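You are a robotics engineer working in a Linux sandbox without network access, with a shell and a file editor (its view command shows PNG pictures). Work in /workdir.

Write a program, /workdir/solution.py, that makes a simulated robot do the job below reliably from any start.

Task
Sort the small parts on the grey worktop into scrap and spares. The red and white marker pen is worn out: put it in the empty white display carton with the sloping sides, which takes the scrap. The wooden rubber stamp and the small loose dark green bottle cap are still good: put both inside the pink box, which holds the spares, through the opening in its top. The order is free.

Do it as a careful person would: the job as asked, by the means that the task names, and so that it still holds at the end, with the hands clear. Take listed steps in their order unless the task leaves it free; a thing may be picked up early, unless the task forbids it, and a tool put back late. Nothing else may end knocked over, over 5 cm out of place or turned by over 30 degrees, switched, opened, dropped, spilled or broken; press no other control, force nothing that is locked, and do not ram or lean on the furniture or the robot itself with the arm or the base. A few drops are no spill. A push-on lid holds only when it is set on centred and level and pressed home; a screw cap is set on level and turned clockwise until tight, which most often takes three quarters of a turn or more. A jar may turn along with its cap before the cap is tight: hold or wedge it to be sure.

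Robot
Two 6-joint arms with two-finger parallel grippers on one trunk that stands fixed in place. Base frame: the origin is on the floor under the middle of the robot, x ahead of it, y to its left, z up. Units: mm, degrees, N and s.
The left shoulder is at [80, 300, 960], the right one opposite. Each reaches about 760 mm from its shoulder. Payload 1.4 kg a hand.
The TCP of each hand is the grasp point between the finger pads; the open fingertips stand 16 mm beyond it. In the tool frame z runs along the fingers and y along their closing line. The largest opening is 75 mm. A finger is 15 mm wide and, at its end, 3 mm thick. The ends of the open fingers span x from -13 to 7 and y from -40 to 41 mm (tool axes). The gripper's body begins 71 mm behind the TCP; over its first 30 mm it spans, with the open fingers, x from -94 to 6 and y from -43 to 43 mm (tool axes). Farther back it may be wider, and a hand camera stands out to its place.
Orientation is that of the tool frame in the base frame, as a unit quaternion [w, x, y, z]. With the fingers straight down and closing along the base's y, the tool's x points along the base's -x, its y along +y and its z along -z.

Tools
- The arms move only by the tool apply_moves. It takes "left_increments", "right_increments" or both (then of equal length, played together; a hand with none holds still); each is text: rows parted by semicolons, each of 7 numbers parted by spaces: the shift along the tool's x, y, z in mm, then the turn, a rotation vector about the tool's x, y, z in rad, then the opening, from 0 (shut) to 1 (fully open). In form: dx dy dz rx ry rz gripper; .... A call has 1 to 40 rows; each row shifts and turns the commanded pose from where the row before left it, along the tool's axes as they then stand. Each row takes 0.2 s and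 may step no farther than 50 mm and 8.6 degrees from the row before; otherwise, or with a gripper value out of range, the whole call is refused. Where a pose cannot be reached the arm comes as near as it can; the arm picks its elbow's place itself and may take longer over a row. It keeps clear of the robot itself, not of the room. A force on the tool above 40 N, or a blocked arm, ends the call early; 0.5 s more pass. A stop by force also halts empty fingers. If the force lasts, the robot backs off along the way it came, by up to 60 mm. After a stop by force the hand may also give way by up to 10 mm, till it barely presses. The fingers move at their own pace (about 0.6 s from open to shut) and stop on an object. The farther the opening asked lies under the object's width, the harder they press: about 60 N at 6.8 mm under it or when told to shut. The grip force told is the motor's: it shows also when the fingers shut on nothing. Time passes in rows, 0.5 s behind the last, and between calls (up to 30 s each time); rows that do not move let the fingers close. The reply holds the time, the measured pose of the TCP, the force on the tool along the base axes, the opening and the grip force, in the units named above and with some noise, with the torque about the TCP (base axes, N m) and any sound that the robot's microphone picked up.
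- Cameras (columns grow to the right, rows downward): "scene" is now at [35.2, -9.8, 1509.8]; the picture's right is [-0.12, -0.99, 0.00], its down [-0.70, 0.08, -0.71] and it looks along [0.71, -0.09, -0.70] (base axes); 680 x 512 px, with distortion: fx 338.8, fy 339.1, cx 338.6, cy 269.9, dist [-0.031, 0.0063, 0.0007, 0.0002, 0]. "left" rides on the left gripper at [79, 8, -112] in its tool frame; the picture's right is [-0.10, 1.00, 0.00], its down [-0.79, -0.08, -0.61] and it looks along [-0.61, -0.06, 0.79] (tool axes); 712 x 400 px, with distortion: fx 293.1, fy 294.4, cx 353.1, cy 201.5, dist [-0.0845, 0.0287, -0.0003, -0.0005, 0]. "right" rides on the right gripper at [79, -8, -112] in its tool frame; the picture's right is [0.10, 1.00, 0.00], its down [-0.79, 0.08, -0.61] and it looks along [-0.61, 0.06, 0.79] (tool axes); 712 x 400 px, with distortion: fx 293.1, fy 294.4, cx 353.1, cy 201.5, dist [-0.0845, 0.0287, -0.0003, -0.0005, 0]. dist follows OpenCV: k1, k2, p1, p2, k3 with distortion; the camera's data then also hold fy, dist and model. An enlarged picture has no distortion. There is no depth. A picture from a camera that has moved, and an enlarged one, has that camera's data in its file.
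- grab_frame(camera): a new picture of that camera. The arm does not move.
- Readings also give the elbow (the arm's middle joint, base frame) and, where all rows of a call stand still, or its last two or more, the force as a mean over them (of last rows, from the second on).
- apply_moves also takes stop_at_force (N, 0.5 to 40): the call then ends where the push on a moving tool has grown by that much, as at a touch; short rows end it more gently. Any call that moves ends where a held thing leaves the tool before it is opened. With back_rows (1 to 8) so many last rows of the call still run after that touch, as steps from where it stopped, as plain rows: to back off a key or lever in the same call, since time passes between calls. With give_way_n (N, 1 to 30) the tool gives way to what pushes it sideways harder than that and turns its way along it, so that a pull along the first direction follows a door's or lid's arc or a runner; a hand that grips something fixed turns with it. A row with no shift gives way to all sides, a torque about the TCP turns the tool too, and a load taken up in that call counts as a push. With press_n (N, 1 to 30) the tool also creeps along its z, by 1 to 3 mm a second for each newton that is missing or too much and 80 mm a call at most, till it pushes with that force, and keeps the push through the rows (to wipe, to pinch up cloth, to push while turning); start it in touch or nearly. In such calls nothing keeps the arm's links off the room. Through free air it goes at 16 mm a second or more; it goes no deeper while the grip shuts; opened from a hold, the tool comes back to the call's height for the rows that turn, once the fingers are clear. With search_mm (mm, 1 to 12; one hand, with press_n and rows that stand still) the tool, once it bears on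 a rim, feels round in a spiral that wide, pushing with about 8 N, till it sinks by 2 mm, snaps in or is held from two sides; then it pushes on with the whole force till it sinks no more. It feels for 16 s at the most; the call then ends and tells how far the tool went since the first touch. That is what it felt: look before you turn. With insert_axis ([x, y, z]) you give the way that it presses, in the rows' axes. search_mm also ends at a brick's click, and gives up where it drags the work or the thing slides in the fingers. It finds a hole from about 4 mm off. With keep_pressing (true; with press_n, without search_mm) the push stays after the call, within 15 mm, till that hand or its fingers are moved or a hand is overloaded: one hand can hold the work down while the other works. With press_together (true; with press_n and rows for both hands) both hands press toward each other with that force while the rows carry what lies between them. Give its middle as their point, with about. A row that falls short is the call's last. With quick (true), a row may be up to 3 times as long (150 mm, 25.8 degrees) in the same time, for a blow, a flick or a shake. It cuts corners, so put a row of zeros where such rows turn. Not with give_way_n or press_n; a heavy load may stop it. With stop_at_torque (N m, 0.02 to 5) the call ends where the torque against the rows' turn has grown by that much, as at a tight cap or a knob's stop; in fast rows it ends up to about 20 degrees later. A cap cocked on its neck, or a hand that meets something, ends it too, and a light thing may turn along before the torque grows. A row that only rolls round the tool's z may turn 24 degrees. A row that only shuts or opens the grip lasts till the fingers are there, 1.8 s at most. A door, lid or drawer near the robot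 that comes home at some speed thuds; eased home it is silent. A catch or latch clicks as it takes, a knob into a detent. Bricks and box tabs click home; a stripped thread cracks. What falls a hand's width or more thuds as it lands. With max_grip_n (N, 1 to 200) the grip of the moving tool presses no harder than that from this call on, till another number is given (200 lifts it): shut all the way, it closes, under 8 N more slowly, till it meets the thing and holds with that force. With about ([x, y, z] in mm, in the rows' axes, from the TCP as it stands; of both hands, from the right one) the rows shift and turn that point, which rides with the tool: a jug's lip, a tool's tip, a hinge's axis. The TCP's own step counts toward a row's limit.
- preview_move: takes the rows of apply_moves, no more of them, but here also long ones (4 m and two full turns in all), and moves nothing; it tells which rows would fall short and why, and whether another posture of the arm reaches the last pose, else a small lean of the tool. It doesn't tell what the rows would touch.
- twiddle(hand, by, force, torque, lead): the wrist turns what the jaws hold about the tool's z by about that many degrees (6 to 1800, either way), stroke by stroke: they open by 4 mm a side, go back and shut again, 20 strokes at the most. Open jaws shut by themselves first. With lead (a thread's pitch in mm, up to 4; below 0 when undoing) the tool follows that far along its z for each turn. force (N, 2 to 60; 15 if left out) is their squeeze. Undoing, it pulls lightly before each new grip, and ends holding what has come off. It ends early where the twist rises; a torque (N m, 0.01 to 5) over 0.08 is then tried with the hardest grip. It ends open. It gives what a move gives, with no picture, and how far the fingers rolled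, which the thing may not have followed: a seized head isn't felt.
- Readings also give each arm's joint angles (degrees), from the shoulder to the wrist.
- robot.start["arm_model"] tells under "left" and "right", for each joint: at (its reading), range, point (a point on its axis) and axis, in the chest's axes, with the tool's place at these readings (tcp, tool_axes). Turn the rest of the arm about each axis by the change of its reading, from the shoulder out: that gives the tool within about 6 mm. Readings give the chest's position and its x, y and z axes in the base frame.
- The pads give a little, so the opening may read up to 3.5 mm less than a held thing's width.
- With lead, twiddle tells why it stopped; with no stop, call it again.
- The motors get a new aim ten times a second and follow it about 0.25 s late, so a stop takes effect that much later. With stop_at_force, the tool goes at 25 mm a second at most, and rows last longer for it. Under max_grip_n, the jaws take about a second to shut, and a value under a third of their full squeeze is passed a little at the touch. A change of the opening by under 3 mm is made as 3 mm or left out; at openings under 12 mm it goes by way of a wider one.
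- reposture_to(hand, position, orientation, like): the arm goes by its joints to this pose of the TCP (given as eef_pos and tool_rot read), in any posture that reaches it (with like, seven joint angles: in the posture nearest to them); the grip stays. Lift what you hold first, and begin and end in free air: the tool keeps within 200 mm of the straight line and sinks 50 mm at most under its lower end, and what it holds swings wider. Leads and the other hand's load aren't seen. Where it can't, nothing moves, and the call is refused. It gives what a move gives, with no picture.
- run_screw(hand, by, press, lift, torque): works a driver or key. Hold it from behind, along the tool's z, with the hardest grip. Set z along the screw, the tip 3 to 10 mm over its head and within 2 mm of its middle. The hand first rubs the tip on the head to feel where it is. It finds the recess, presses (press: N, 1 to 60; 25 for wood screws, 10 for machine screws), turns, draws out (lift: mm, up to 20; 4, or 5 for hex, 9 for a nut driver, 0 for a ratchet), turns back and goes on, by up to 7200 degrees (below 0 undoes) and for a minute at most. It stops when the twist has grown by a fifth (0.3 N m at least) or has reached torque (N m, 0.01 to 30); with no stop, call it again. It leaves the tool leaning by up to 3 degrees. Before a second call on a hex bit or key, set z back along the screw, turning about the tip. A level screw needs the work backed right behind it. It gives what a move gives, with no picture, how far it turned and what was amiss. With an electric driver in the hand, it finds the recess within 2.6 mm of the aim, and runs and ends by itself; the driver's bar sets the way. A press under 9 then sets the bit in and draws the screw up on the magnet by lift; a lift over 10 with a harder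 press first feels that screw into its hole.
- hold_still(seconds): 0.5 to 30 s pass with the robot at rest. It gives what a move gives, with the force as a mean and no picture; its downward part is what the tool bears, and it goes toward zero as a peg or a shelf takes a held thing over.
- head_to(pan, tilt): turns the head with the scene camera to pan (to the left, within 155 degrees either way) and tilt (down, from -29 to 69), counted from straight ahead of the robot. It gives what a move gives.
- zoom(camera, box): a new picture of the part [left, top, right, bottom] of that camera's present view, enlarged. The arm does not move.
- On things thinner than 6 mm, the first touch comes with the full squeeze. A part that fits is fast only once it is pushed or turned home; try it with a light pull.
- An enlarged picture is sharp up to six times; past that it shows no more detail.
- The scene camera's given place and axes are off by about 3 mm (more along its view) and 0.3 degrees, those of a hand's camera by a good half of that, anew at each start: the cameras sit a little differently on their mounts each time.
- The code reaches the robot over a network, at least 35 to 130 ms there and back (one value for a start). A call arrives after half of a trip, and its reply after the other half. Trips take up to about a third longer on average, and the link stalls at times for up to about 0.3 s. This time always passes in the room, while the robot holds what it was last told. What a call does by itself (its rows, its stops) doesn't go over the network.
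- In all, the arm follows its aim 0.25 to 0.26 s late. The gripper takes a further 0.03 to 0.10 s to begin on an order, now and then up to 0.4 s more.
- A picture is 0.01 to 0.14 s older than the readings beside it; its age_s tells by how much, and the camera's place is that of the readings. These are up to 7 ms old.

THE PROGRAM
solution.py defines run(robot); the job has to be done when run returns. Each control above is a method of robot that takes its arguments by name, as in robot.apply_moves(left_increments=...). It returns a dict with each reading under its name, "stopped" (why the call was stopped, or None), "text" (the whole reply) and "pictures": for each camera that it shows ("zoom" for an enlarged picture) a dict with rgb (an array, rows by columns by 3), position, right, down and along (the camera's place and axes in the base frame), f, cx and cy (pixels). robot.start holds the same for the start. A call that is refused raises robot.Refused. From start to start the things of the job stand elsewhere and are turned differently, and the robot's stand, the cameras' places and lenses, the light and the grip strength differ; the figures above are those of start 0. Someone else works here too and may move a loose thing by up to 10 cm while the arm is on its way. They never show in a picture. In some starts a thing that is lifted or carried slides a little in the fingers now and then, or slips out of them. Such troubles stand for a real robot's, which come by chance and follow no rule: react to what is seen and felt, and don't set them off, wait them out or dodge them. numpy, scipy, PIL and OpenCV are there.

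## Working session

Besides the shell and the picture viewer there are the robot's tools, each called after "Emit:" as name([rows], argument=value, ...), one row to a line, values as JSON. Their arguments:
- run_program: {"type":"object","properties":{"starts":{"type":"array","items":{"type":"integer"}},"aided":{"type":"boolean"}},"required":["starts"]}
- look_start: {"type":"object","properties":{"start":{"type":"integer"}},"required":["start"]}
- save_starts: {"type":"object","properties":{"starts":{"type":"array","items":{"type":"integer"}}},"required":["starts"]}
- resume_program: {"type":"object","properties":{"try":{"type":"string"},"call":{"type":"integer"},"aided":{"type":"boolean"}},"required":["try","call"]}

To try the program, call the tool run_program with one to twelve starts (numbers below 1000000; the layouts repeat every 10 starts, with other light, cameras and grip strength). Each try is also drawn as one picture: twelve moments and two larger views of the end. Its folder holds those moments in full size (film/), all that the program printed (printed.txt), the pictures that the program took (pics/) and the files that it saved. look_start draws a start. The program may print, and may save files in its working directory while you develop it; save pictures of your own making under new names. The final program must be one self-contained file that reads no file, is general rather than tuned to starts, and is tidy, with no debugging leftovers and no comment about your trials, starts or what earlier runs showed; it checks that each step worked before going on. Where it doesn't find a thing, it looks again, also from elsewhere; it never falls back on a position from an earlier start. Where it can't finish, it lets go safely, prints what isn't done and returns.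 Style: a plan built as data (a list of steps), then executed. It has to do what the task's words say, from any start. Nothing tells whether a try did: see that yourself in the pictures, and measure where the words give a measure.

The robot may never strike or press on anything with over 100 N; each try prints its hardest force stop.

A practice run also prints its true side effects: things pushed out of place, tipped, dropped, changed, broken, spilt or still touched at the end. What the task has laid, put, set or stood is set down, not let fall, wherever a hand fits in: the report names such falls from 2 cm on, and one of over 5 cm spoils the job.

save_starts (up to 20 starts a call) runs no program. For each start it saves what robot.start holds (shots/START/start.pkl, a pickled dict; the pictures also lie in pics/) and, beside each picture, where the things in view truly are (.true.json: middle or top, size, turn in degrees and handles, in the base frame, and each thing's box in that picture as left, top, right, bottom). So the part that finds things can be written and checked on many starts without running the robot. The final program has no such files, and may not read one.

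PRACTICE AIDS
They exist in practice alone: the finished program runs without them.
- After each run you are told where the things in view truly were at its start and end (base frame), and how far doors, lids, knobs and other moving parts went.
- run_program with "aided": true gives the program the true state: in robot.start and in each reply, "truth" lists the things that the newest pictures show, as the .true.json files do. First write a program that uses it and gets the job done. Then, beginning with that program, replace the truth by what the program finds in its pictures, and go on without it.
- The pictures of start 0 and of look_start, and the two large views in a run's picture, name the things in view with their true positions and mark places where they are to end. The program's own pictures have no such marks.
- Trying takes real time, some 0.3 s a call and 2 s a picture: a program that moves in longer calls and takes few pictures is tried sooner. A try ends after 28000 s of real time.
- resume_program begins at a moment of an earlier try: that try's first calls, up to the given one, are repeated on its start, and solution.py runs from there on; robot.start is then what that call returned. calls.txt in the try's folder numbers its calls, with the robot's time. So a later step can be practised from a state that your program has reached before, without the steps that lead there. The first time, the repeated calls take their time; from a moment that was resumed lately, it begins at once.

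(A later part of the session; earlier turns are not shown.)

Emit:
run_program(starts=[101,102,103,106,107], aided=true)

```text
start 101: the program ran to its end; ended at 815 s after 329 calls; force stops 0; side effects: none; picture: runs/016_start101/film.png
truly, at the start (base frame, mm): rubber stamp middle [549.0, 198.0, 909.0], turned 76.0 degrees; pink sweets box middle [653.0, 51.0, 897.0], turned -93.0 degrees; marker pen middle [466.0, -153.0, 879.0], turned 23.0 degrees; display carton middle [642.0, -214.0, 917.0], turned 29.0 degrees; lid middle [500.0, -239.0, 884.0], turned -90.0 degrees; spray bottle middle [580.0, 510.0, 1075.0], turned 10.0 degrees; spray bottle trigger middle [544.0, 504.0, 1165.0], turned to -0.0 degrees (shut 0.0, open 20.0); microfibre cloth middle [661.0, -562.0, 873.0], its own corners [[484.0, -404.0, 873.0], [505.0, -727.0, 874.0], [827.0, -713.0, 873.0], [807.0, -391.0, 875.0]], 100% lying open; cleaning cupboard drawer middle [637.0, -561.0, 740.0], slid to 0.0 (shut 0.0, open 445.0); top side unit drawer middle [637.0, -10.0, 744.0], slid to 0.0 (shut 0.0, open 445.0); shampoo bottle middle [730.0, 493.0, 1030.0], turned 58.0 degrees; ink pad middle [850.0, -219.0, 878.0], turned -90.0 degrees; barcode scanner trigger middle [797.0, 125.0, 995.0], turned to -0.0 degrees (shut 0.0, open 12.0)
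truly, at the end (base frame, mm): rubber stamp middle [664.0, 33.0, 913.0], turned -173.0 degrees; pink sweets box middle [653.0, 52.0, 897.0], turned -93.0 degrees; marker pen middle [647.0, -218.0, 882.0], turned -25.0 degrees; display carton middle [642.0, -214.0, 917.0], turned 29.0 degrees; lid middle [613.0, -2.0, 886.0], turned -83.0 degrees; sponge middle [495.0, 605.0, 956.0]; spray bottle trigger middle [544.0, 504.0, 1165.0], turned to -0.0 degrees (shut 0.0, open 20.0); spray bottle middle [580.0, 510.0, 1075.0], turned 10.0 degrees
truly, parts that move: spray bottle trigger turns from 0 (shut) to 20 (open) degrees: -0 at the start, -0 to -0 on the way, -0 at the end; cleaning cupboard drawer slides from 0 (shut) to 445 (open) mm: 0 at the start, 0 to 0 on the way, 0 at the end; top side unit drawer slides from 0 (shut) to 445 (open) mm: 0 at the start, 0 to 0 on the way, 0 at the end; barcode scanner trigger turns from 0 (shut) to 12 (open) degrees: -0 at the start, -0 to -0 on the way, -0 at the end; second side unit drawer slides from 0 (shut) to 445 (open) mm: 0 at the start, 0 to 0 on the way, 0 at the end; third side unit drawer slides from 0 (shut) to 445 (open) mm: 0 at the start, 0 to 0 on the way, 0 at the end

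start 102: the program ran to its end; ended at 615 s after 221 calls; force stops 0; side effects: stamp on the floor; picture: runs/016_start102/film.png
truly, at the start (base frame, mm): rubber stamp middle [516.0, 201.0, 909.0], turned -93.0 degrees; pink sweets box middle [627.0, 32.0, 897.0], turned -93.0 degrees; marker pen middle [461.0, -3.0, 879.0], turned 1.0 degrees; display carton middle [580.0, -184.0, 917.0], turned -175.0 degrees; lid middle [450.0, -242.0, 884.0], turned -90.0 degrees; sponge middle [445.0, 605.0, 956.0]; spray bottle middle [530.0, 510.0, 1075.0], turned 10.0 degrees; spray bottle trigger middle [494.0, 504.0, 1165.0], turned to -0.0 degrees (shut 0.0, open 20.0); microfibre cloth middle [611.0, -562.0, 873.0], its own corners [[434.0, -404.0, 873.0], [455.0, -727.0, 874.0], [777.0, -713.0, 873.0], [757.0, -391.0, 875.0]], 100% lying open; cleaning cupboard drawer middle [587.0, -561.0, 740.0], slid to 0.0 (shut 0.0, open 445.0); top side unit drawer middle [587.0, -10.0, 744.0], slid to 0.0 (shut 0.0, open 445.0)
truly, at the end (base frame, mm): pink sweets box middle [627.0, 32.0, 897.0], turned -93.0 degrees; marker pen middle [592.0, -174.0, 883.0], turned -61.0 degrees; display carton middle [580.0, -184.0, 917.0], turned -175.0 degrees; lid middle [492.0, -183.0, 882.0], turned 177.0 degrees; sponge middle [445.0, 605.0, 956.0]; spray bottle trigger middle [494.0, 504.0, 1165.0], turned to -0.0 degrees (shut 0.0, open 20.0); spray bottle middle [530.0, 510.0, 1075.0], turned 10.0 degrees
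truly, parts that move: spray bottle trigger turns from 0 (shut) to 20 (open) degrees: -0 at the start, -0 to -0 on the way, -0 at the end; cleaning cupboard drawer slides from 0 (shut) to 445 (open) mm: 0 at the start, 0 to 0 on the way, 0 at the end; top side unit drawer slides from 0 (shut) to 445 (open) mm: 0 at the start, 0 to 0 on the way, 0 at the end; barcode scanner trigger turns from 0 (shut) to 12 (open) degrees: -0 at the start, -0 to -0 on the way, -0 at the end; second side unit drawer slides from 0 (shut) to 445 (open) mm: 0 at the start, 0 to 0 on the way, 0 at the end; third side unit drawer slides from 0 (shut) to 445 (open) mm: 0 at the start, 0 to 0 on the way, 0 at the end

start 103: the program ran to its end; ended at 1018 s after 394 calls; force stops 0; side effects: none; picture: runs/016_start103/film.png
truly, at the start (base frame, mm): rubber stamp middle [548.0, 110.0, 909.0], turned -16.0 degrees; pink sweets box middle [690.0, 43.0, 897.0], turned 93.0 degrees; marker pen middle [516.0, -170.0, 879.0], turned 43.0 degrees; display carton middle [656.0, -279.0, 917.0], turned -4.0 degrees; lid middle [500.0, -310.0, 884.0], turned -90.0 degrees; spray bottle middle [580.0, 460.0, 1075.0], turned 10.0 degrees; top side unit drawer middle [637.0, -60.0, 744.0], slid to 0.0 (shut 0.0, open 445.0); microfibre cloth middle [661.0, -612.0, 873.0], its own corners [[484.0, -454.0, 873.0], [505.0, -777.0, 874.0], [827.0, -763.0, 873.0], [807.0, -441.0, 875.0]], 100% lying open; cleaning cupboard drawer middle [637.0, -611.0, 740.0], slid to 0.0 (shut 0.0, open 445.0); shampoo bottle middle [759.0, 480.0, 1030.0], turned -161.0 degrees; ink pad middle [850.0, -290.0, 878.0], turned -90.0 degrees; second side unit drawer middle [637.0, -60.0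, 609.0], slid to 0.0 (shut 0.0, open 445.0)
truly, at the end (base frame, mm): rubber stamp middle [703.0, 66.0, 913.0], turned 12.0 degrees; pink sweets box middle [690.0, 43.0, 897.0], turned 93.0 degrees; marker pen middle [681.0, -287.0, 883.0], turned 74.0 degrees; display carton middle [657.0, -279.0, 917.0], turned -4.0 degrees; sponge middle [495.0, 555.0, 956.0]; spray bottle trigger middle [544.0, 454.0, 1165.0], turned to -0.0 degrees (shut 0.0, open 20.0); spray bottle middle [580.0, 460.0, 1075.0], turned 10.0 degrees
truly, parts that move: top side unit drawer slides from 0 (shut) to 445 (open) mm: 0 at the start, 0 to 0 on the way, 0 at the end; cleaning cupboard drawer slides from 0 (shut) to 445 (open) mm: 0 at the start, 0 to 0 on the way, 0 at the end; second side unit drawer slides from 0 (shut) to 445 (open) mm: 0 at the start, 0 to 0 on the way, 0 at the end; spray bottle trigger turns from 0 (shut) to 20 (open) degrees: -0 at the start, -0 to -0 on the way, -0 at the end; barcode scanner trigger turns from 0 (shut) to 12 (open) degrees: -0 at the start, -0 to -0 on the way, -0 at the end

start 106: the program ran to its end; ended at 1041 s after 358 calls; force stops 0; side effects: stamp on the floor; picture: runs/016_start106/film.png
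truly, at the start (base frame, mm): rubber stamp middle [453.0, 268.0, 909.0], turned -70.0 degrees; pink sweets box middle [605.0, 269.0, 897.0], turned 105.0 degrees; marker pen middle [541.0, 59.0, 879.0], turned -75.0 degrees; display carton middle [660.0, 13.0, 917.0], turned 0.0 degrees; lid middle [500.0, -67.0, 884.0], turned -90.0 degrees; microfibre cloth middle [661.0, -512.0, 873.0], its own corners [[484.0, -354.0, 873.0], [505.0, -677.0, 874.0], [827.0, -663.0, 873.0], [807.0, -341.0, 875.0]], 100% lying open; cleaning cupboard drawer middle [637.0, -511.0, 740.0], slid to 0.0 (shut 0.0, open 445.0); spray bottle middle [580.0, 560.0, 1075.0], turned 10.0 degrees; sponge middle [495.0, 655.0, 956.0]; top side unit drawer middle [637.0, 40.0, 744.0], slid to 0.0 (shut 0.0, open 445.0); spray bottle trigger middle [544.0, 554.0, 1165.0], turned to -0.0 degrees (shut 0.0, open 20.0)
truly, at the end (base frame, mm): pink sweets box middle [606.0, 269.0, 897.0], turned 104.0 degrees; marker pen middle [673.0, -7.0, 883.0], turned -55.0 degrees; display carton middle [660.0, 13.0, 917.0], turned 0.0 degrees; lid middle [576.0, 288.0, 888.0], turned 92.0 degrees; sponge middle [495.0, 655.0, 956.0]; spray bottle trigger middle [544.0, 554.0, 1165.0], turned to -0.0 degrees (shut 0.0, open 20.0); spray bottle middle [580.0, 560.0, 1075.0], turned 10.0 degrees
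truly, parts that move: cleaning cupboard drawer slides from 0 (shut) to 445 (open) mm: 0 at the start, 0 to 0 on the way, 0 at the end; top side unit drawer slides from 0 (shut) to 445 (open) mm: 0 at the start, 0 to 0 on the way, 0 at the end; spray bottle trigger turns from 0 (shut) to 20 (open) degrees: -0 at the start, -0 to -0 on the way, -0 at the end; barcode scanner trigger turns from 0 (shut) to 12 (open) degrees: -0 at the start, -0 to -0 on the way, -0 at the end; second side unit drawer slides from 0 (shut) to 445 (open) mm: 0 at the start, 0 to 0 on the way, 0 at the end; third side unit drawer slides from 0 (shut) to 445 (open) mm: 0 at the start, 0 to 0 on the way, 0 at the end

start 107: the program ran to its end; ended at 672 s after 248 calls; force stops 0; side effects: stamp on the floor; picture: runs/016_start107/film.png
truly, at the start (base frame, mm): rubber stamp middle [511.0, 265.0, 909.0], turned -63.0 degrees; pink sweets box middle [581.0, 102.0, 897.0], turned 126.0 degrees; marker pen middle [451.0, 171.0, 879.0], turned 98.0 degrees; display carton middle [645.0, -123.0, 917.0], turned 75.0 degrees; lid middle [500.0, -126.0, 884.0], turned -90.0 degrees; sponge middle [495.0, 605.0, 956.0]; spray bottle middle [580.0, 510.0, 1075.0], turned 10.0 degrees; spray bottle trigger middle [544.0, 504.0, 1165.0], turned to -0.0 degrees (shut 0.0, open 20.0); microfibre cloth middle [661.0, -562.0, 873.0], its own corners [[484.0, -404.0, 873.0], [505.0, -727.0, 874.0], [827.0, -713.0, 873.0], [807.0, -391.0, 875.0]], 100% lying open; cleaning cupboard drawer middle [637.0, -561.0, 740.0], slid to 0.0 (shut 0.0, open 445.0); top side unit drawer middle [637.0, -10.0, 744.0], slid to 0.0 (shut 0.0, open 445.0)
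truly, at the end (base frame, mm): pink sweets box middle [581.0, 102.0, 897.0], turned 127.0 degrees; marker pen middle [652.0, -103.0, 882.0], turned 173.0 degrees; display carton middle [645.0, -123.0, 917.0], turned 75.0 degrees; lid middle [583.0, 67.0, 886.0], turned -50.0 degrees; sponge middle [495.0, 605.0, 956.0]; spray bottle trigger middle [544.0, 504.0, 1165.0], turned to -0.0 degrees (shut 0.0, open 20.0); spray bottle middle [580.0, 510.0, 1075.0], turned 10.0 degrees
truly, parts that move: spray bottle trigger turns from 0 (shut) to 20 (open) degrees: -0 at the start, -0 to -0 on the way, -0 at the end; cleaning cupboard drawer slides from 0 (shut) to 445 (open) mm: 0 at the start, 0 to 0 on the way, 0 at the end; top side unit drawer slides from 0 (shut) to 445 (open) mm: 0 at the start, 0 to 0 on the way, 0 at the end; barcode scanner trigger turns from 0 (shut) to 12 (open) degrees: -0 at the start, -0 to -0 on the way, -0 at the end; second side unit drawer slides from 0 (shut) to 445 (open) mm: 0 at the start, 0 to 0 on the way, 0 at the end; third side unit drawer slides from 0 (shut) to 445 (open) mm: 0 at the start, 0 to 0 on the way, 0 at the end
```

```bash
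cd /workdir && ls && ls dev runs && wc -l dev/p*.py && python3 dev/s.py 016 | cut -c1-330 | head -200
```

```text
dev
mk.sh
pics
runs
shots
solution.py
start0
dev:
D.pkl
cal.py
cal2.py
chk.py
col.py
dbg.py
drop.py
e2.py
e3.py
ed.py
fits.pkl
fp.py
good1.py
kin0.py
lay1.py
m.py
meas.py
mont.py
ov.py
p1_geom.py
p2_shapes.py
p3_see.py
p4_arm.py
p5_plan.py
p6_scene.py
p7_job.py
rl.py
rows.pkl
s.py
sv.py
th.py
tint.py
tj.py
tp.py
tv.py
v1
x1.py
x2.py
x3.py
x4.py
x5.py

runs:
002_start0
003_start0
004_start0
005_start20
005_start21
005_start22
005_start23
005_start24
005_start25
005_start26
005_start27
005_start28
005_start29
006_start0
007_start0
008_start0
009_start1
009_start3
010_start30
010_start32
010_start34
010_start35
010_start36
010_start37
010_start38
010_start39
011_start40
011_start41
011_start42
011_start43
011_start44
011_start45
011_start46
011_start47
011_start48
011_start49
011_start51
011_start53
012_start43
013_start43
014_start60
014_start61
014_start62
014_start63
014_start66
014_start67
015_start100
015_start104
015_start105
015_start108
015_start109
016_start101
016_start102
016_start103
016_start106
016_start107
  141 dev/p1_geom.py
  157 dev/p2_shapes.py
  294 dev/p3_see.py
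  157 dev/p4_arm.py
  436 dev/p5_plan.py
  132 dev/p6_scene.py
  270 dev/p7_job.py
 1587 total
016_start101 
   pen r c13.1: w15.8 L5(car 0.58/208 c0.57) low16.9 
   stamp l c4.4: w30.0 <<DROP rubber stamp [ 598.4  120.7 1007.8] tilt 64 az -15 yz 10>> carton=1.39 
   stamp l>None c32.0: miss[-1.8, -0.5, -2.3] w29.6 low-0.5 carton=1.39 
   stamp l c3.7: w30.0 low4.0 
   cap r c32.5: w22.8 <<DROP bottle cap [581.7  23.9 998.7] tilt 67 az -17 yz -5>> carton=1.39 
   cap l c17.1: w22.6 low18.7 carton=1.37
016_start102 
   pen r c6.5: L1FAIL(pen 0.00/188 c0.18) <<marker pen is not where it was>> 
   pen r c6.9: w15.7 low11.9 
   stamp l c3.4: w30.0 <<DROP rubber stamp [ 517.6  173.  1014.4] tilt 53 az 40 yz 15>> missing ['rubber stamp'] G14:0.91FAIL G15:0.62FAIL G16:0.00FAIL G17:0.84FAIL 
   cap r c17.2: w23.0 <<DROP bottle cap [ 494.2 -167.5  981.8] tilt 47 az -29 yz -13>> missing ['rubber stamp'] G22:0.96FAIL G23:0.28FAIL G24:0.01FAIL G25:0.00FAIL <<Not done: the bottle cap is not seen in the pink box>> <<Not done: the rubber stamp is not seen in the pink box>>
016_start103 
   pen r c10.3: L2FAIL(pen 0.11/165 c0.29) <<marker pen is not where it was>> 
   pen r c10.7: w15.7 low1.3 
   stamp l c6.1: w30.2 <<DROP rubber stamp [ 545.   118.2 1000.4] tilt 67 az -48 yz -10>> 
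   stamp l>None c28.7: L15(sta 0.47/197 c0.68) L16(sta 0.46/202 c0.72) L17(sta 0.49/173 c0.73) L18(sta 0.47/170 c0.72) w29.5 L19[load 0.85/165 [ 2.3 0.9 -13.3 3.4 -4.4 1.9]] low1.4 
   stamp l c3.9: w30.1 low2.7 
   cap r>None c39.5: w23.0 <<DROP bottle cap [ 502.1 -260.2  921.7] tilt 28 az 57 yz 24>> 
   cap l c37.7: <<left hand cannot take the bottle cap>> 
   cap r>None c40.0: w22.7 low1.1 
   cap l c23.2: w23.2 L48[load 0.98/65 [-6.7 -0. -3.1 0.1 0.4 -0.2]] miss[1.1, -0.6, -2.5] low20.3
016_start106 
   pen l c30.5: w15.6 miss[0.6, -0.1, 2.7] low13.7 
   stamp l c3.5: w30.3 <<DROP rubber stamp [ 464.5  304.9 1012.2] tilt 34 az -34 yz -25>> 
   stamp l c25.0: w29.6 <<STOP call 130 stopped in row 8 (left hand): the held thing left the tool; t>> missing ['rubber stamp'] G17:0.43FAIL G18:0.57FAIL G19:1.00FAIL G20:0.49FAIL 
   cap l c9.6: w23.1 <<DROP bottle cap [ 553.9   57.7 1015.3] tilt 48 az -76 yz -5>> missing ['rubber stamp'] G25:0.41FAIL G26:0.58FAIL G27:1.36FAIL G28:0.05FAIL 
   cap l c12.6: miss[0.4, -1.0, 2.7] w22.8 low14.3 missing ['rubber stamp'] G37:0.45FAIL G38:0.57FAIL G39:1.11FAIL G40:0.57FAIL missing ['rubber stamp'] G41:0.46FAIL G42:0.58FAIL G43:1.03FAIL G44:0.68FAIL <<Not done: the rubber stamp is not seen in the pink box>>
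016_start107 
   pen l>None c31.0: w16.0 L5[load 0.86/105 [ 2.2 -1.9 -4.9 0.4 -0.7 -0.7]] low-1.2 
   pen r c13.9: w15.8 low7.5 
   stamp l c2.5: w30.1 <<DROP rubber stamp [ 500.8  231.5 1008.8] tilt 40 az 29 yz 19>> missing ['rubber stamp'] G21:1.23FAIL G22:0.64FAIL G23:0.74FAIL G24:0.69FAIL 
   cap l c7.2: w22.8 L29[load 0.67/42 [ 0.5 -0.9 0.3 0.3 -0.9 -0.1]] <<DROP bottle cap [535.8 120.9 976.6] tilt 40 az -79 yz -8>> missing ['rubber stamp', 'bottle cap'] G30:1.23FAIL G31:0.63FAIL G32:1.33FAIL G33:0.77FAIL <<Not done: the bottle cap is not seen in the pink box>> <<Not done: the rubber stamp is not seen in the pink
```

```bash
cd /workdir && cat mk.sh && cat dev/p1_geom.py dev/p2_shapes.py
```

```text
#!/bin/sh
cd /workdir/dev; cat p1_geom.py p2_shapes.py p3_see.py p4_arm.py p5_plan.py p6_scene.py p7_job.py "$@" > ../solution.py; cd ..; python3 -c "import solution" && rm -rf __pycache__
"""Sorts the small parts: the marker pen into the white carton, the stamp and the cap into the pink box.

The things are found by fitting their shapes to the head camera's pictures. A planner makes a list of
steps, each of which takes one thing and sets it down. While a step is carried out, the hand's camera
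tells where the hand truly is and whether the things are still in their places. When a check fails,
the worktop is looked over again and a new plan is made.

Units are mm, degrees and N. Poses are 4 x 4 matrices, often in stacks.
"""
import itertools
from dataclasses import dataclass, field

import cv2
import numpy as np
from scipy.spatial import ConvexHull
from scipy.spatial.transform import Rotation

TOP = 870.0                                    # height of the worktop
WORK_AREA = ((340.0, 830.0), (-470.0, 400.0))  # the x and y range in which things are looked for
UP = np.array([0.0, 0.0, 1.0])


# ---------------------------------------------------------------- poses

def turn(axis, degrees):
    angle = np.radians(np.asarray(degrees, float))
    i, j = {"x": (1, 2), "y": (2, 0), "z": (0, 1)}[axis]
    pose = np.tile(np.eye(4), angle.shape + (1, 1))
    pose[..., i, i] = pose[..., j, j] = np.cos(angle)
    pose[..., j, i], pose[..., i, j] = np.sin(angle), -np.sin(angle)
    return pose


def shift(x=0.0, y=0.0, z=0.0):
    offset = np.stack(np.broadcast_arrays(x, y, z), -1)
    pose = np.tile(np.eye(4), offset.shape[:-1] + (1, 1))
    pose[..., :3, 3] = offset
    return pose


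def nudge(pivot, step):
    """The motion by step = (shift in mm, rotation vector in degrees) about a point."""
    step = np.asarray(step, float)
    pose = np.tile(np.eye(4), step.shape[:-1] + (1, 1))
    pose[..., :3, :3] = Rotation.from_rotvec(step[..., 3:], degrees=True).as_matrix()
    pose[..., :3, 3] = pivot + step[..., :3] - pose[..., :3, :3] @ pivot
    return pose


def difference(start, end):
    """The step for nudge that takes one pose to another."""
    rotation = Rotation.from_matrix(end[:3, :3] @ start[:3, :3].T)
    return np.r_[end[:3, 3] - start[:3, 3], rotation.as_rotvec(degrees=True)]


def invert(pose):
    return np.linalg.inv(pose)


def carry(pose, points):
    return points @ np.swapaxes(pose[..., :3, :3], -1, -2) + pose[..., None, :3, 3]


def unit(vectors):
    return vectors / np.maximum(np.linalg.norm(vectors, axis=-1, keepdims=True), 1e-9)


def grid(*ranges):
    return [axis.ravel() for axis in np.meshgrid(*ranges, indexing="ij")]


def ramp(value, low, high):
    return np.clip((value - low) / (high - low), 0.0, 1.0)


# ---------------------------------------------------------------- shapes

class Solid:
    """A convex piece of a thing."""

    def __init__(self, points):
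        hull = ConvexHull(np.asarray(points, float))
        self.points = hull.points[hull.vertices]
        self.triangles, self.normals = hull.points[hull.simplices], hull.equations[:, :3]
        self.planes = np.unique(hull.equations.round(4), axis=0)

    def gap(self, points):
        """Distance from the surface, negative inside; never more than the true distance."""
        return (points @ self.planes[:, :3].T + self.planes[:, 3]).max(-1)

    def hides(self, eye, points, grow=0.0):
        start = self.planes[:, :3] @ eye + self.planes[:, 3] - grow
        end = points @ self.planes[:, :3].T + self.planes[:, 3] - grow
        with np.errstate(divide="ignore", invalid="ignore"):
            crossing = start / (start - end)
        enter = np.where(start > 0, np.where(end > 0, 2.0, crossing), 0.0).max(1)
        leave = np.where((start <= 0) & (end > 0), crossing, 1.0).min(1)
        return enter < leave

    def surface(self, spacing):
        """Evenly strewn points of the surface, with their normals."""
        a, b, c = np.swapaxes(self.triangles, 0, 1)
        total = np.cumsum(np.linalg.norm(np.cross(b - a, c - a), axis=1) / 2)
        count = np.arange(int(total[-1] / spacing ** 2) + 1) + 0.5
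        face = np.searchsorted(total, count / len(count) * total[-1])
        u, v = np.sqrt(count * 0.7549 % 1)[:, None], (count * 0.5698 % 1)[:, None]
        return a[face] + u * (b[face] - a[face] + v * (c[face] - b[face])), self.normals[face]

    def outline(self, eye):
        """The closed line along which the piece is seen edge-on."""
        rays = self.points - eye
        ahead = unit(rays.mean(0))
        across = np.linalg.svd(ahead[None])[2][1:]
        flat = 1000 * (rays @ across.T) / np.maximum(rays @ ahead, 1.0)[:, None]
        ring = cv2.convexHull(flat.astype(np.float32), returnPoints=False)[:, 0]
        return self.points[np.r_[ring, ring[0]]]


def block(x, y, z):
    return Solid(list(itertools.product(x, y, z)))


def turned(profile, axis="z"):
    """A round piece from its (place along the axis, radius) pairs."""
    angles = np.arange(24) * np.pi / 12
    points = np.array([(r * np.cos(a), r * np.sin(a), h) for h, r in profile for a in angles])
    return Solid(points if axis == "z" else points[:, [2, 0, 1]])


def along(lines, spacing):
    """Evenly spaced points on polylines, with the lines' directions there."""
    points, directions = [], []
    for line in map(np.asarray, lines):
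        steps = np.diff(line, axis=0)
        ends = np.cumsum(np.linalg.norm(steps, axis=1))
        count = max(int(ends[-1] / spacing), 1)
        places = (np.arange(count) + 0.5) * ends[-1] / count
        part = np.searchsorted(ends, places)
        directions.append(unit(steps[part]))
        points.append(line[part + 1] - directions[-1] * (ends[part] - places)[:, None])
    return np.vstack(points), np.vstack(directions)


PINK, RED, WOOD, GREEN, KHAKI, WHITE = range(6)
UNKNOWN = -1


@dataclass(eq=False)
class Shape:
    """What a thing looks like. Its frame is in the middle of its foot."""
    name: str
    solids: list
    paint: object            # the colour at given points with given normals
    colour: int              # the colour that sets it off from the worktop
    grain: float             # spacing of the points that are compared with a picture
    rests: list              # the ways it can lie, each with the turn after which it looks the same
    lines: list = None       # its sharp edges; round things are known by their outline

    def __post_init__(self):
        points, normals = map(np.vstack, zip(*(solid.surface(self.grain) for solid in self.solids)))
        colours = self.paint(points, normals)
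        keep = (colours != UNKNOWN) & (self.gap(points + 0.5 * normals) > 0)
        self.spots, self.normals, self.colours = points[keep], normals[keep], colours[keep]
        self.corners = np.vstack([solid.points for solid in self.solids])
        self.skin, self.hull = (np.vstack([self.corners] + [solid.surface(spacing)[0] for solid in self.solids])
                                for spacing in (1.3, 5.0))
        self.middle = (self.corners.min(0) + self.corners.max(0)) / 2
        self.radius = np.linalg.norm(self.corners - self.middle, axis=1).max()
        self.rests = [(self.settled(pose), period) for pose, period in self.rests]

    def gap(self, points):
        return np.min([solid.gap(points) for solid in self.solids], axis=0)

    def hides(self, eye, points, grow=0.0):
        return np.any([solid.hides(eye, points, grow) for solid in self.solids], axis=0)

    def settled(self, pose):
        """The turned shape, put with its middle over the origin and its lowest point at height 0."""
        x, y, _ = carry(pose, self.middle[None])[0]
        return shift(-x, -y, -carry(pose, self.corners)[:, 2].min()) @ pose

    def edges(self, eye, spacing):
        """The points of its edges that are seen from eye, with the edges' directions."""
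        if self.lines:
            points, directions = along(self.lines, spacing)
            seen = ~self.hides(eye, points, -0.3)
            return points[seen], directions[seen]
        found = []
        for solid in self.solids:
            points, directions = along([solid.outline(eye)], spacing)
            seen = np.ones(len(points), bool)
            for other in self.solids:
                if other is not solid:
                    seen &= ~other.hides(eye, eye + 1.5 * (points - eye), 0.3)
            found.append((points[seen], directions[seen]))
        return tuple(map(np.vstack, zip(*found)))


def rectangle(x, y, z):
    return [(-x, -y, z), (x, -y, z), (x, y, z), (-x, y, z), (-x, -y, z)]


SLOT = (-7.3, 48.1)  # the opening in the top of the pink box, along the box's x


def pink_box():
    length, width, wall, top, card = 73, 59.8, 52, 54.1, 1.2  # length and width are counted from the middle
    flaps = [(-length, SLOT[0]), (SLOT[1], length)]
    solids = [block(flap, (-width, width), (top - card, top)) for flap in flaps]
    solids += [block((-length, length), (side * width, side * (width - card)), (0, wall)) for side in (-1, 1)]
    solids += [block((side * length, side * (length - card)), (-width, width), (0, wall)) for side in (-1, 1)]
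    solids += [block((-length, length), (-width, width), (0, 4))]
    lines = [np.add(rectangle((far - near) / 2, width, top), ((far + near) / 2, 0, 0)) for near, far in flaps]
    lines += [rectangle(length, width, 0)]
    lines += [[(x, y, 0), (x, y, wall)] for x in (-length, length) for y in (-width, width)]
    lines += [[(x, y, wall) for x in SLOT] for y in (-width, width)]

    def paint(points, normals):
        label = (points[:, 0] < -38) & (points[:, 2] > wall)
        printed_side = points[:, 1] < 0.5 - width
        return np.where(label, UNKNOWN, np.where(printed_side, RED, PINK))

    return Shape("pink box", solids, paint, PINK, 14, [(np.eye(4), 360)], lines)


def white_carton():
    width, length, card, floor, lip = 61, 91, 2.7, 2.5, 13.8  # width and length are counted from the middle
    rim = [(-length, lip), (-61, 20), (56, 91), (length, 93)]  # y and z along the top of a sloping side
    solids = [block((-width, width), (-length, length), (0, floor)),
              block((-width, width), (-length, card - length), (0, lip)),
              block((-width, width), (length - card, length), (0, 88)),
              block((-58, 20), (length - card, length), (88, 94))]
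    lines = [rectangle(width, length, 0), [(-width, -length, lip), (width, -length, lip)],
             [(card - width, length - card, floor), (width - card, length - card, floor)]]
    for outer, inner in ((-width, card - width), (width, width - card)):
        for piece in (rim[:2], rim[1:]):
            side = piece + [(piece[0][0], 0), (piece[-1][0], 0)]
            solids.append(Solid([(x, y, z) for x in (outer, inner) for y, z in side]))
        lines += [[(x, y, z) for y, z in rim] for x in (outer, inner)]
        lines += [[(outer, y, 0), (outer, y, z)] for y, z in (rim[0], rim[-1])]
        lines += [[(inner, y, floor) for y in (card - length, length - card)]]

    def paint(points, normals):
        lining = ((points[:, :2] * normals[:, :2]).sum(1) < -40) & (points[:, 1] > -70)
        upward = (normals[:, 2] > 0.5) & (points[:, 2] > 2)
        return np.where(lining, KHAKI, np.where(upward, UNKNOWN, WHITE))

    return Shape("white carton", solids, paint, KHAKI, 14, [(np.eye(4), 360)], lines)


def rubber_stamp():
    length, width, height, bevel = 30.7, 14.8, 17.1, 2.15  # of its block; length and width from the middle
    corner = [(bevel, bevel, 0), (bevel, bevel, height)]
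    corner += [(x, y, z) for x, y in ((0, bevel), (bevel, 0)) for z in (4, height - bevel)]
    base = Solid([(i * (length - x), j * (width - y), z) for i in (-1, 1) for j in (-1, 1) for x, y, z in corner])
    foot, waist, neck = (height, 9.8), (34, 7), (44.6, 10.6)
    knob = [(60.5 + 17.5 * np.sin(angle), 16 * np.cos(angle)) for angle in np.radians([-20, 0, 18, 36, 54, 72, 86])]
    solids = [base, turned([foot, waist]), turned([waist, neck]), turned([neck] + knob)]

    def paint(points, normals):
        label = (points[:, 2] < height - 2) & (normals[:, 2] < 0.5) & (np.abs(normals[:, 0]) < 0.5)
        return np.where(label, UNKNOWN, WOOD)

    rests = [(np.eye(4), 180), (turn("x", 88), 360), (turn("y", 90), 360), (turn("y", 110), 360)]
    return Shape("rubber stamp", solids, paint, WOOD, 5, rests)


def bottle_cap():
    def paint(points, normals):
        return np.full(len(points), GREEN)

    solids = [turned([(0, 12), (26.6, 12), (28, 10.6)])]
    return Shape("bottle cap", solids, paint, GREEN, 4, [(np.eye(4), 1), (turn("y", 90), 180)])


def marker_pen():
    def paint(points, normals):
        x = points[:, 0]
        return np.where((x > 22) | (x < -61), RED, np.where((x < 16) & (x > -57), WHITE, UNKNOWN))

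    solids = [turned([(-67.5, 7.4), (-66.5, 8.4), (19.5, 8.4)], "x"), turned([(19.5, 9), (63.5, 9), (67.5, 7)], "x")]
    return Shape("marker pen", solids, paint, RED, 5, [(np.eye(4), 360)])


BOX, CARTON, STAMP, CAP, PEN = SHAPES = pink_box(), white_carton(), rubber_stamp(), bottle_cap(), marker_pen()


# ---------------------------------------------------------------- the hand, in the tool frame

# A finger's cross-sections: their z, the x of the finger's back, and its thickness.
FINGER = [(16, -8, 3), (0, -17, 6), (-20, -33, 11), (-40, -56, 18), (-60, -94, 27), (-75, -94, 27)]
PALM = [block((-94, 6), (-43, 43), (-60, -101))]


def fingers(width):
    """The pieces of both fingers at that opening."""
    return [Solid([(x, side * (width / 2 + y), z) for z, back, thick in FINGER[k:k + 3]
                   for x in (back, 7) for y in (0, thick)]) for side in (-1, 1) for k in (0, 2, 3)]
```

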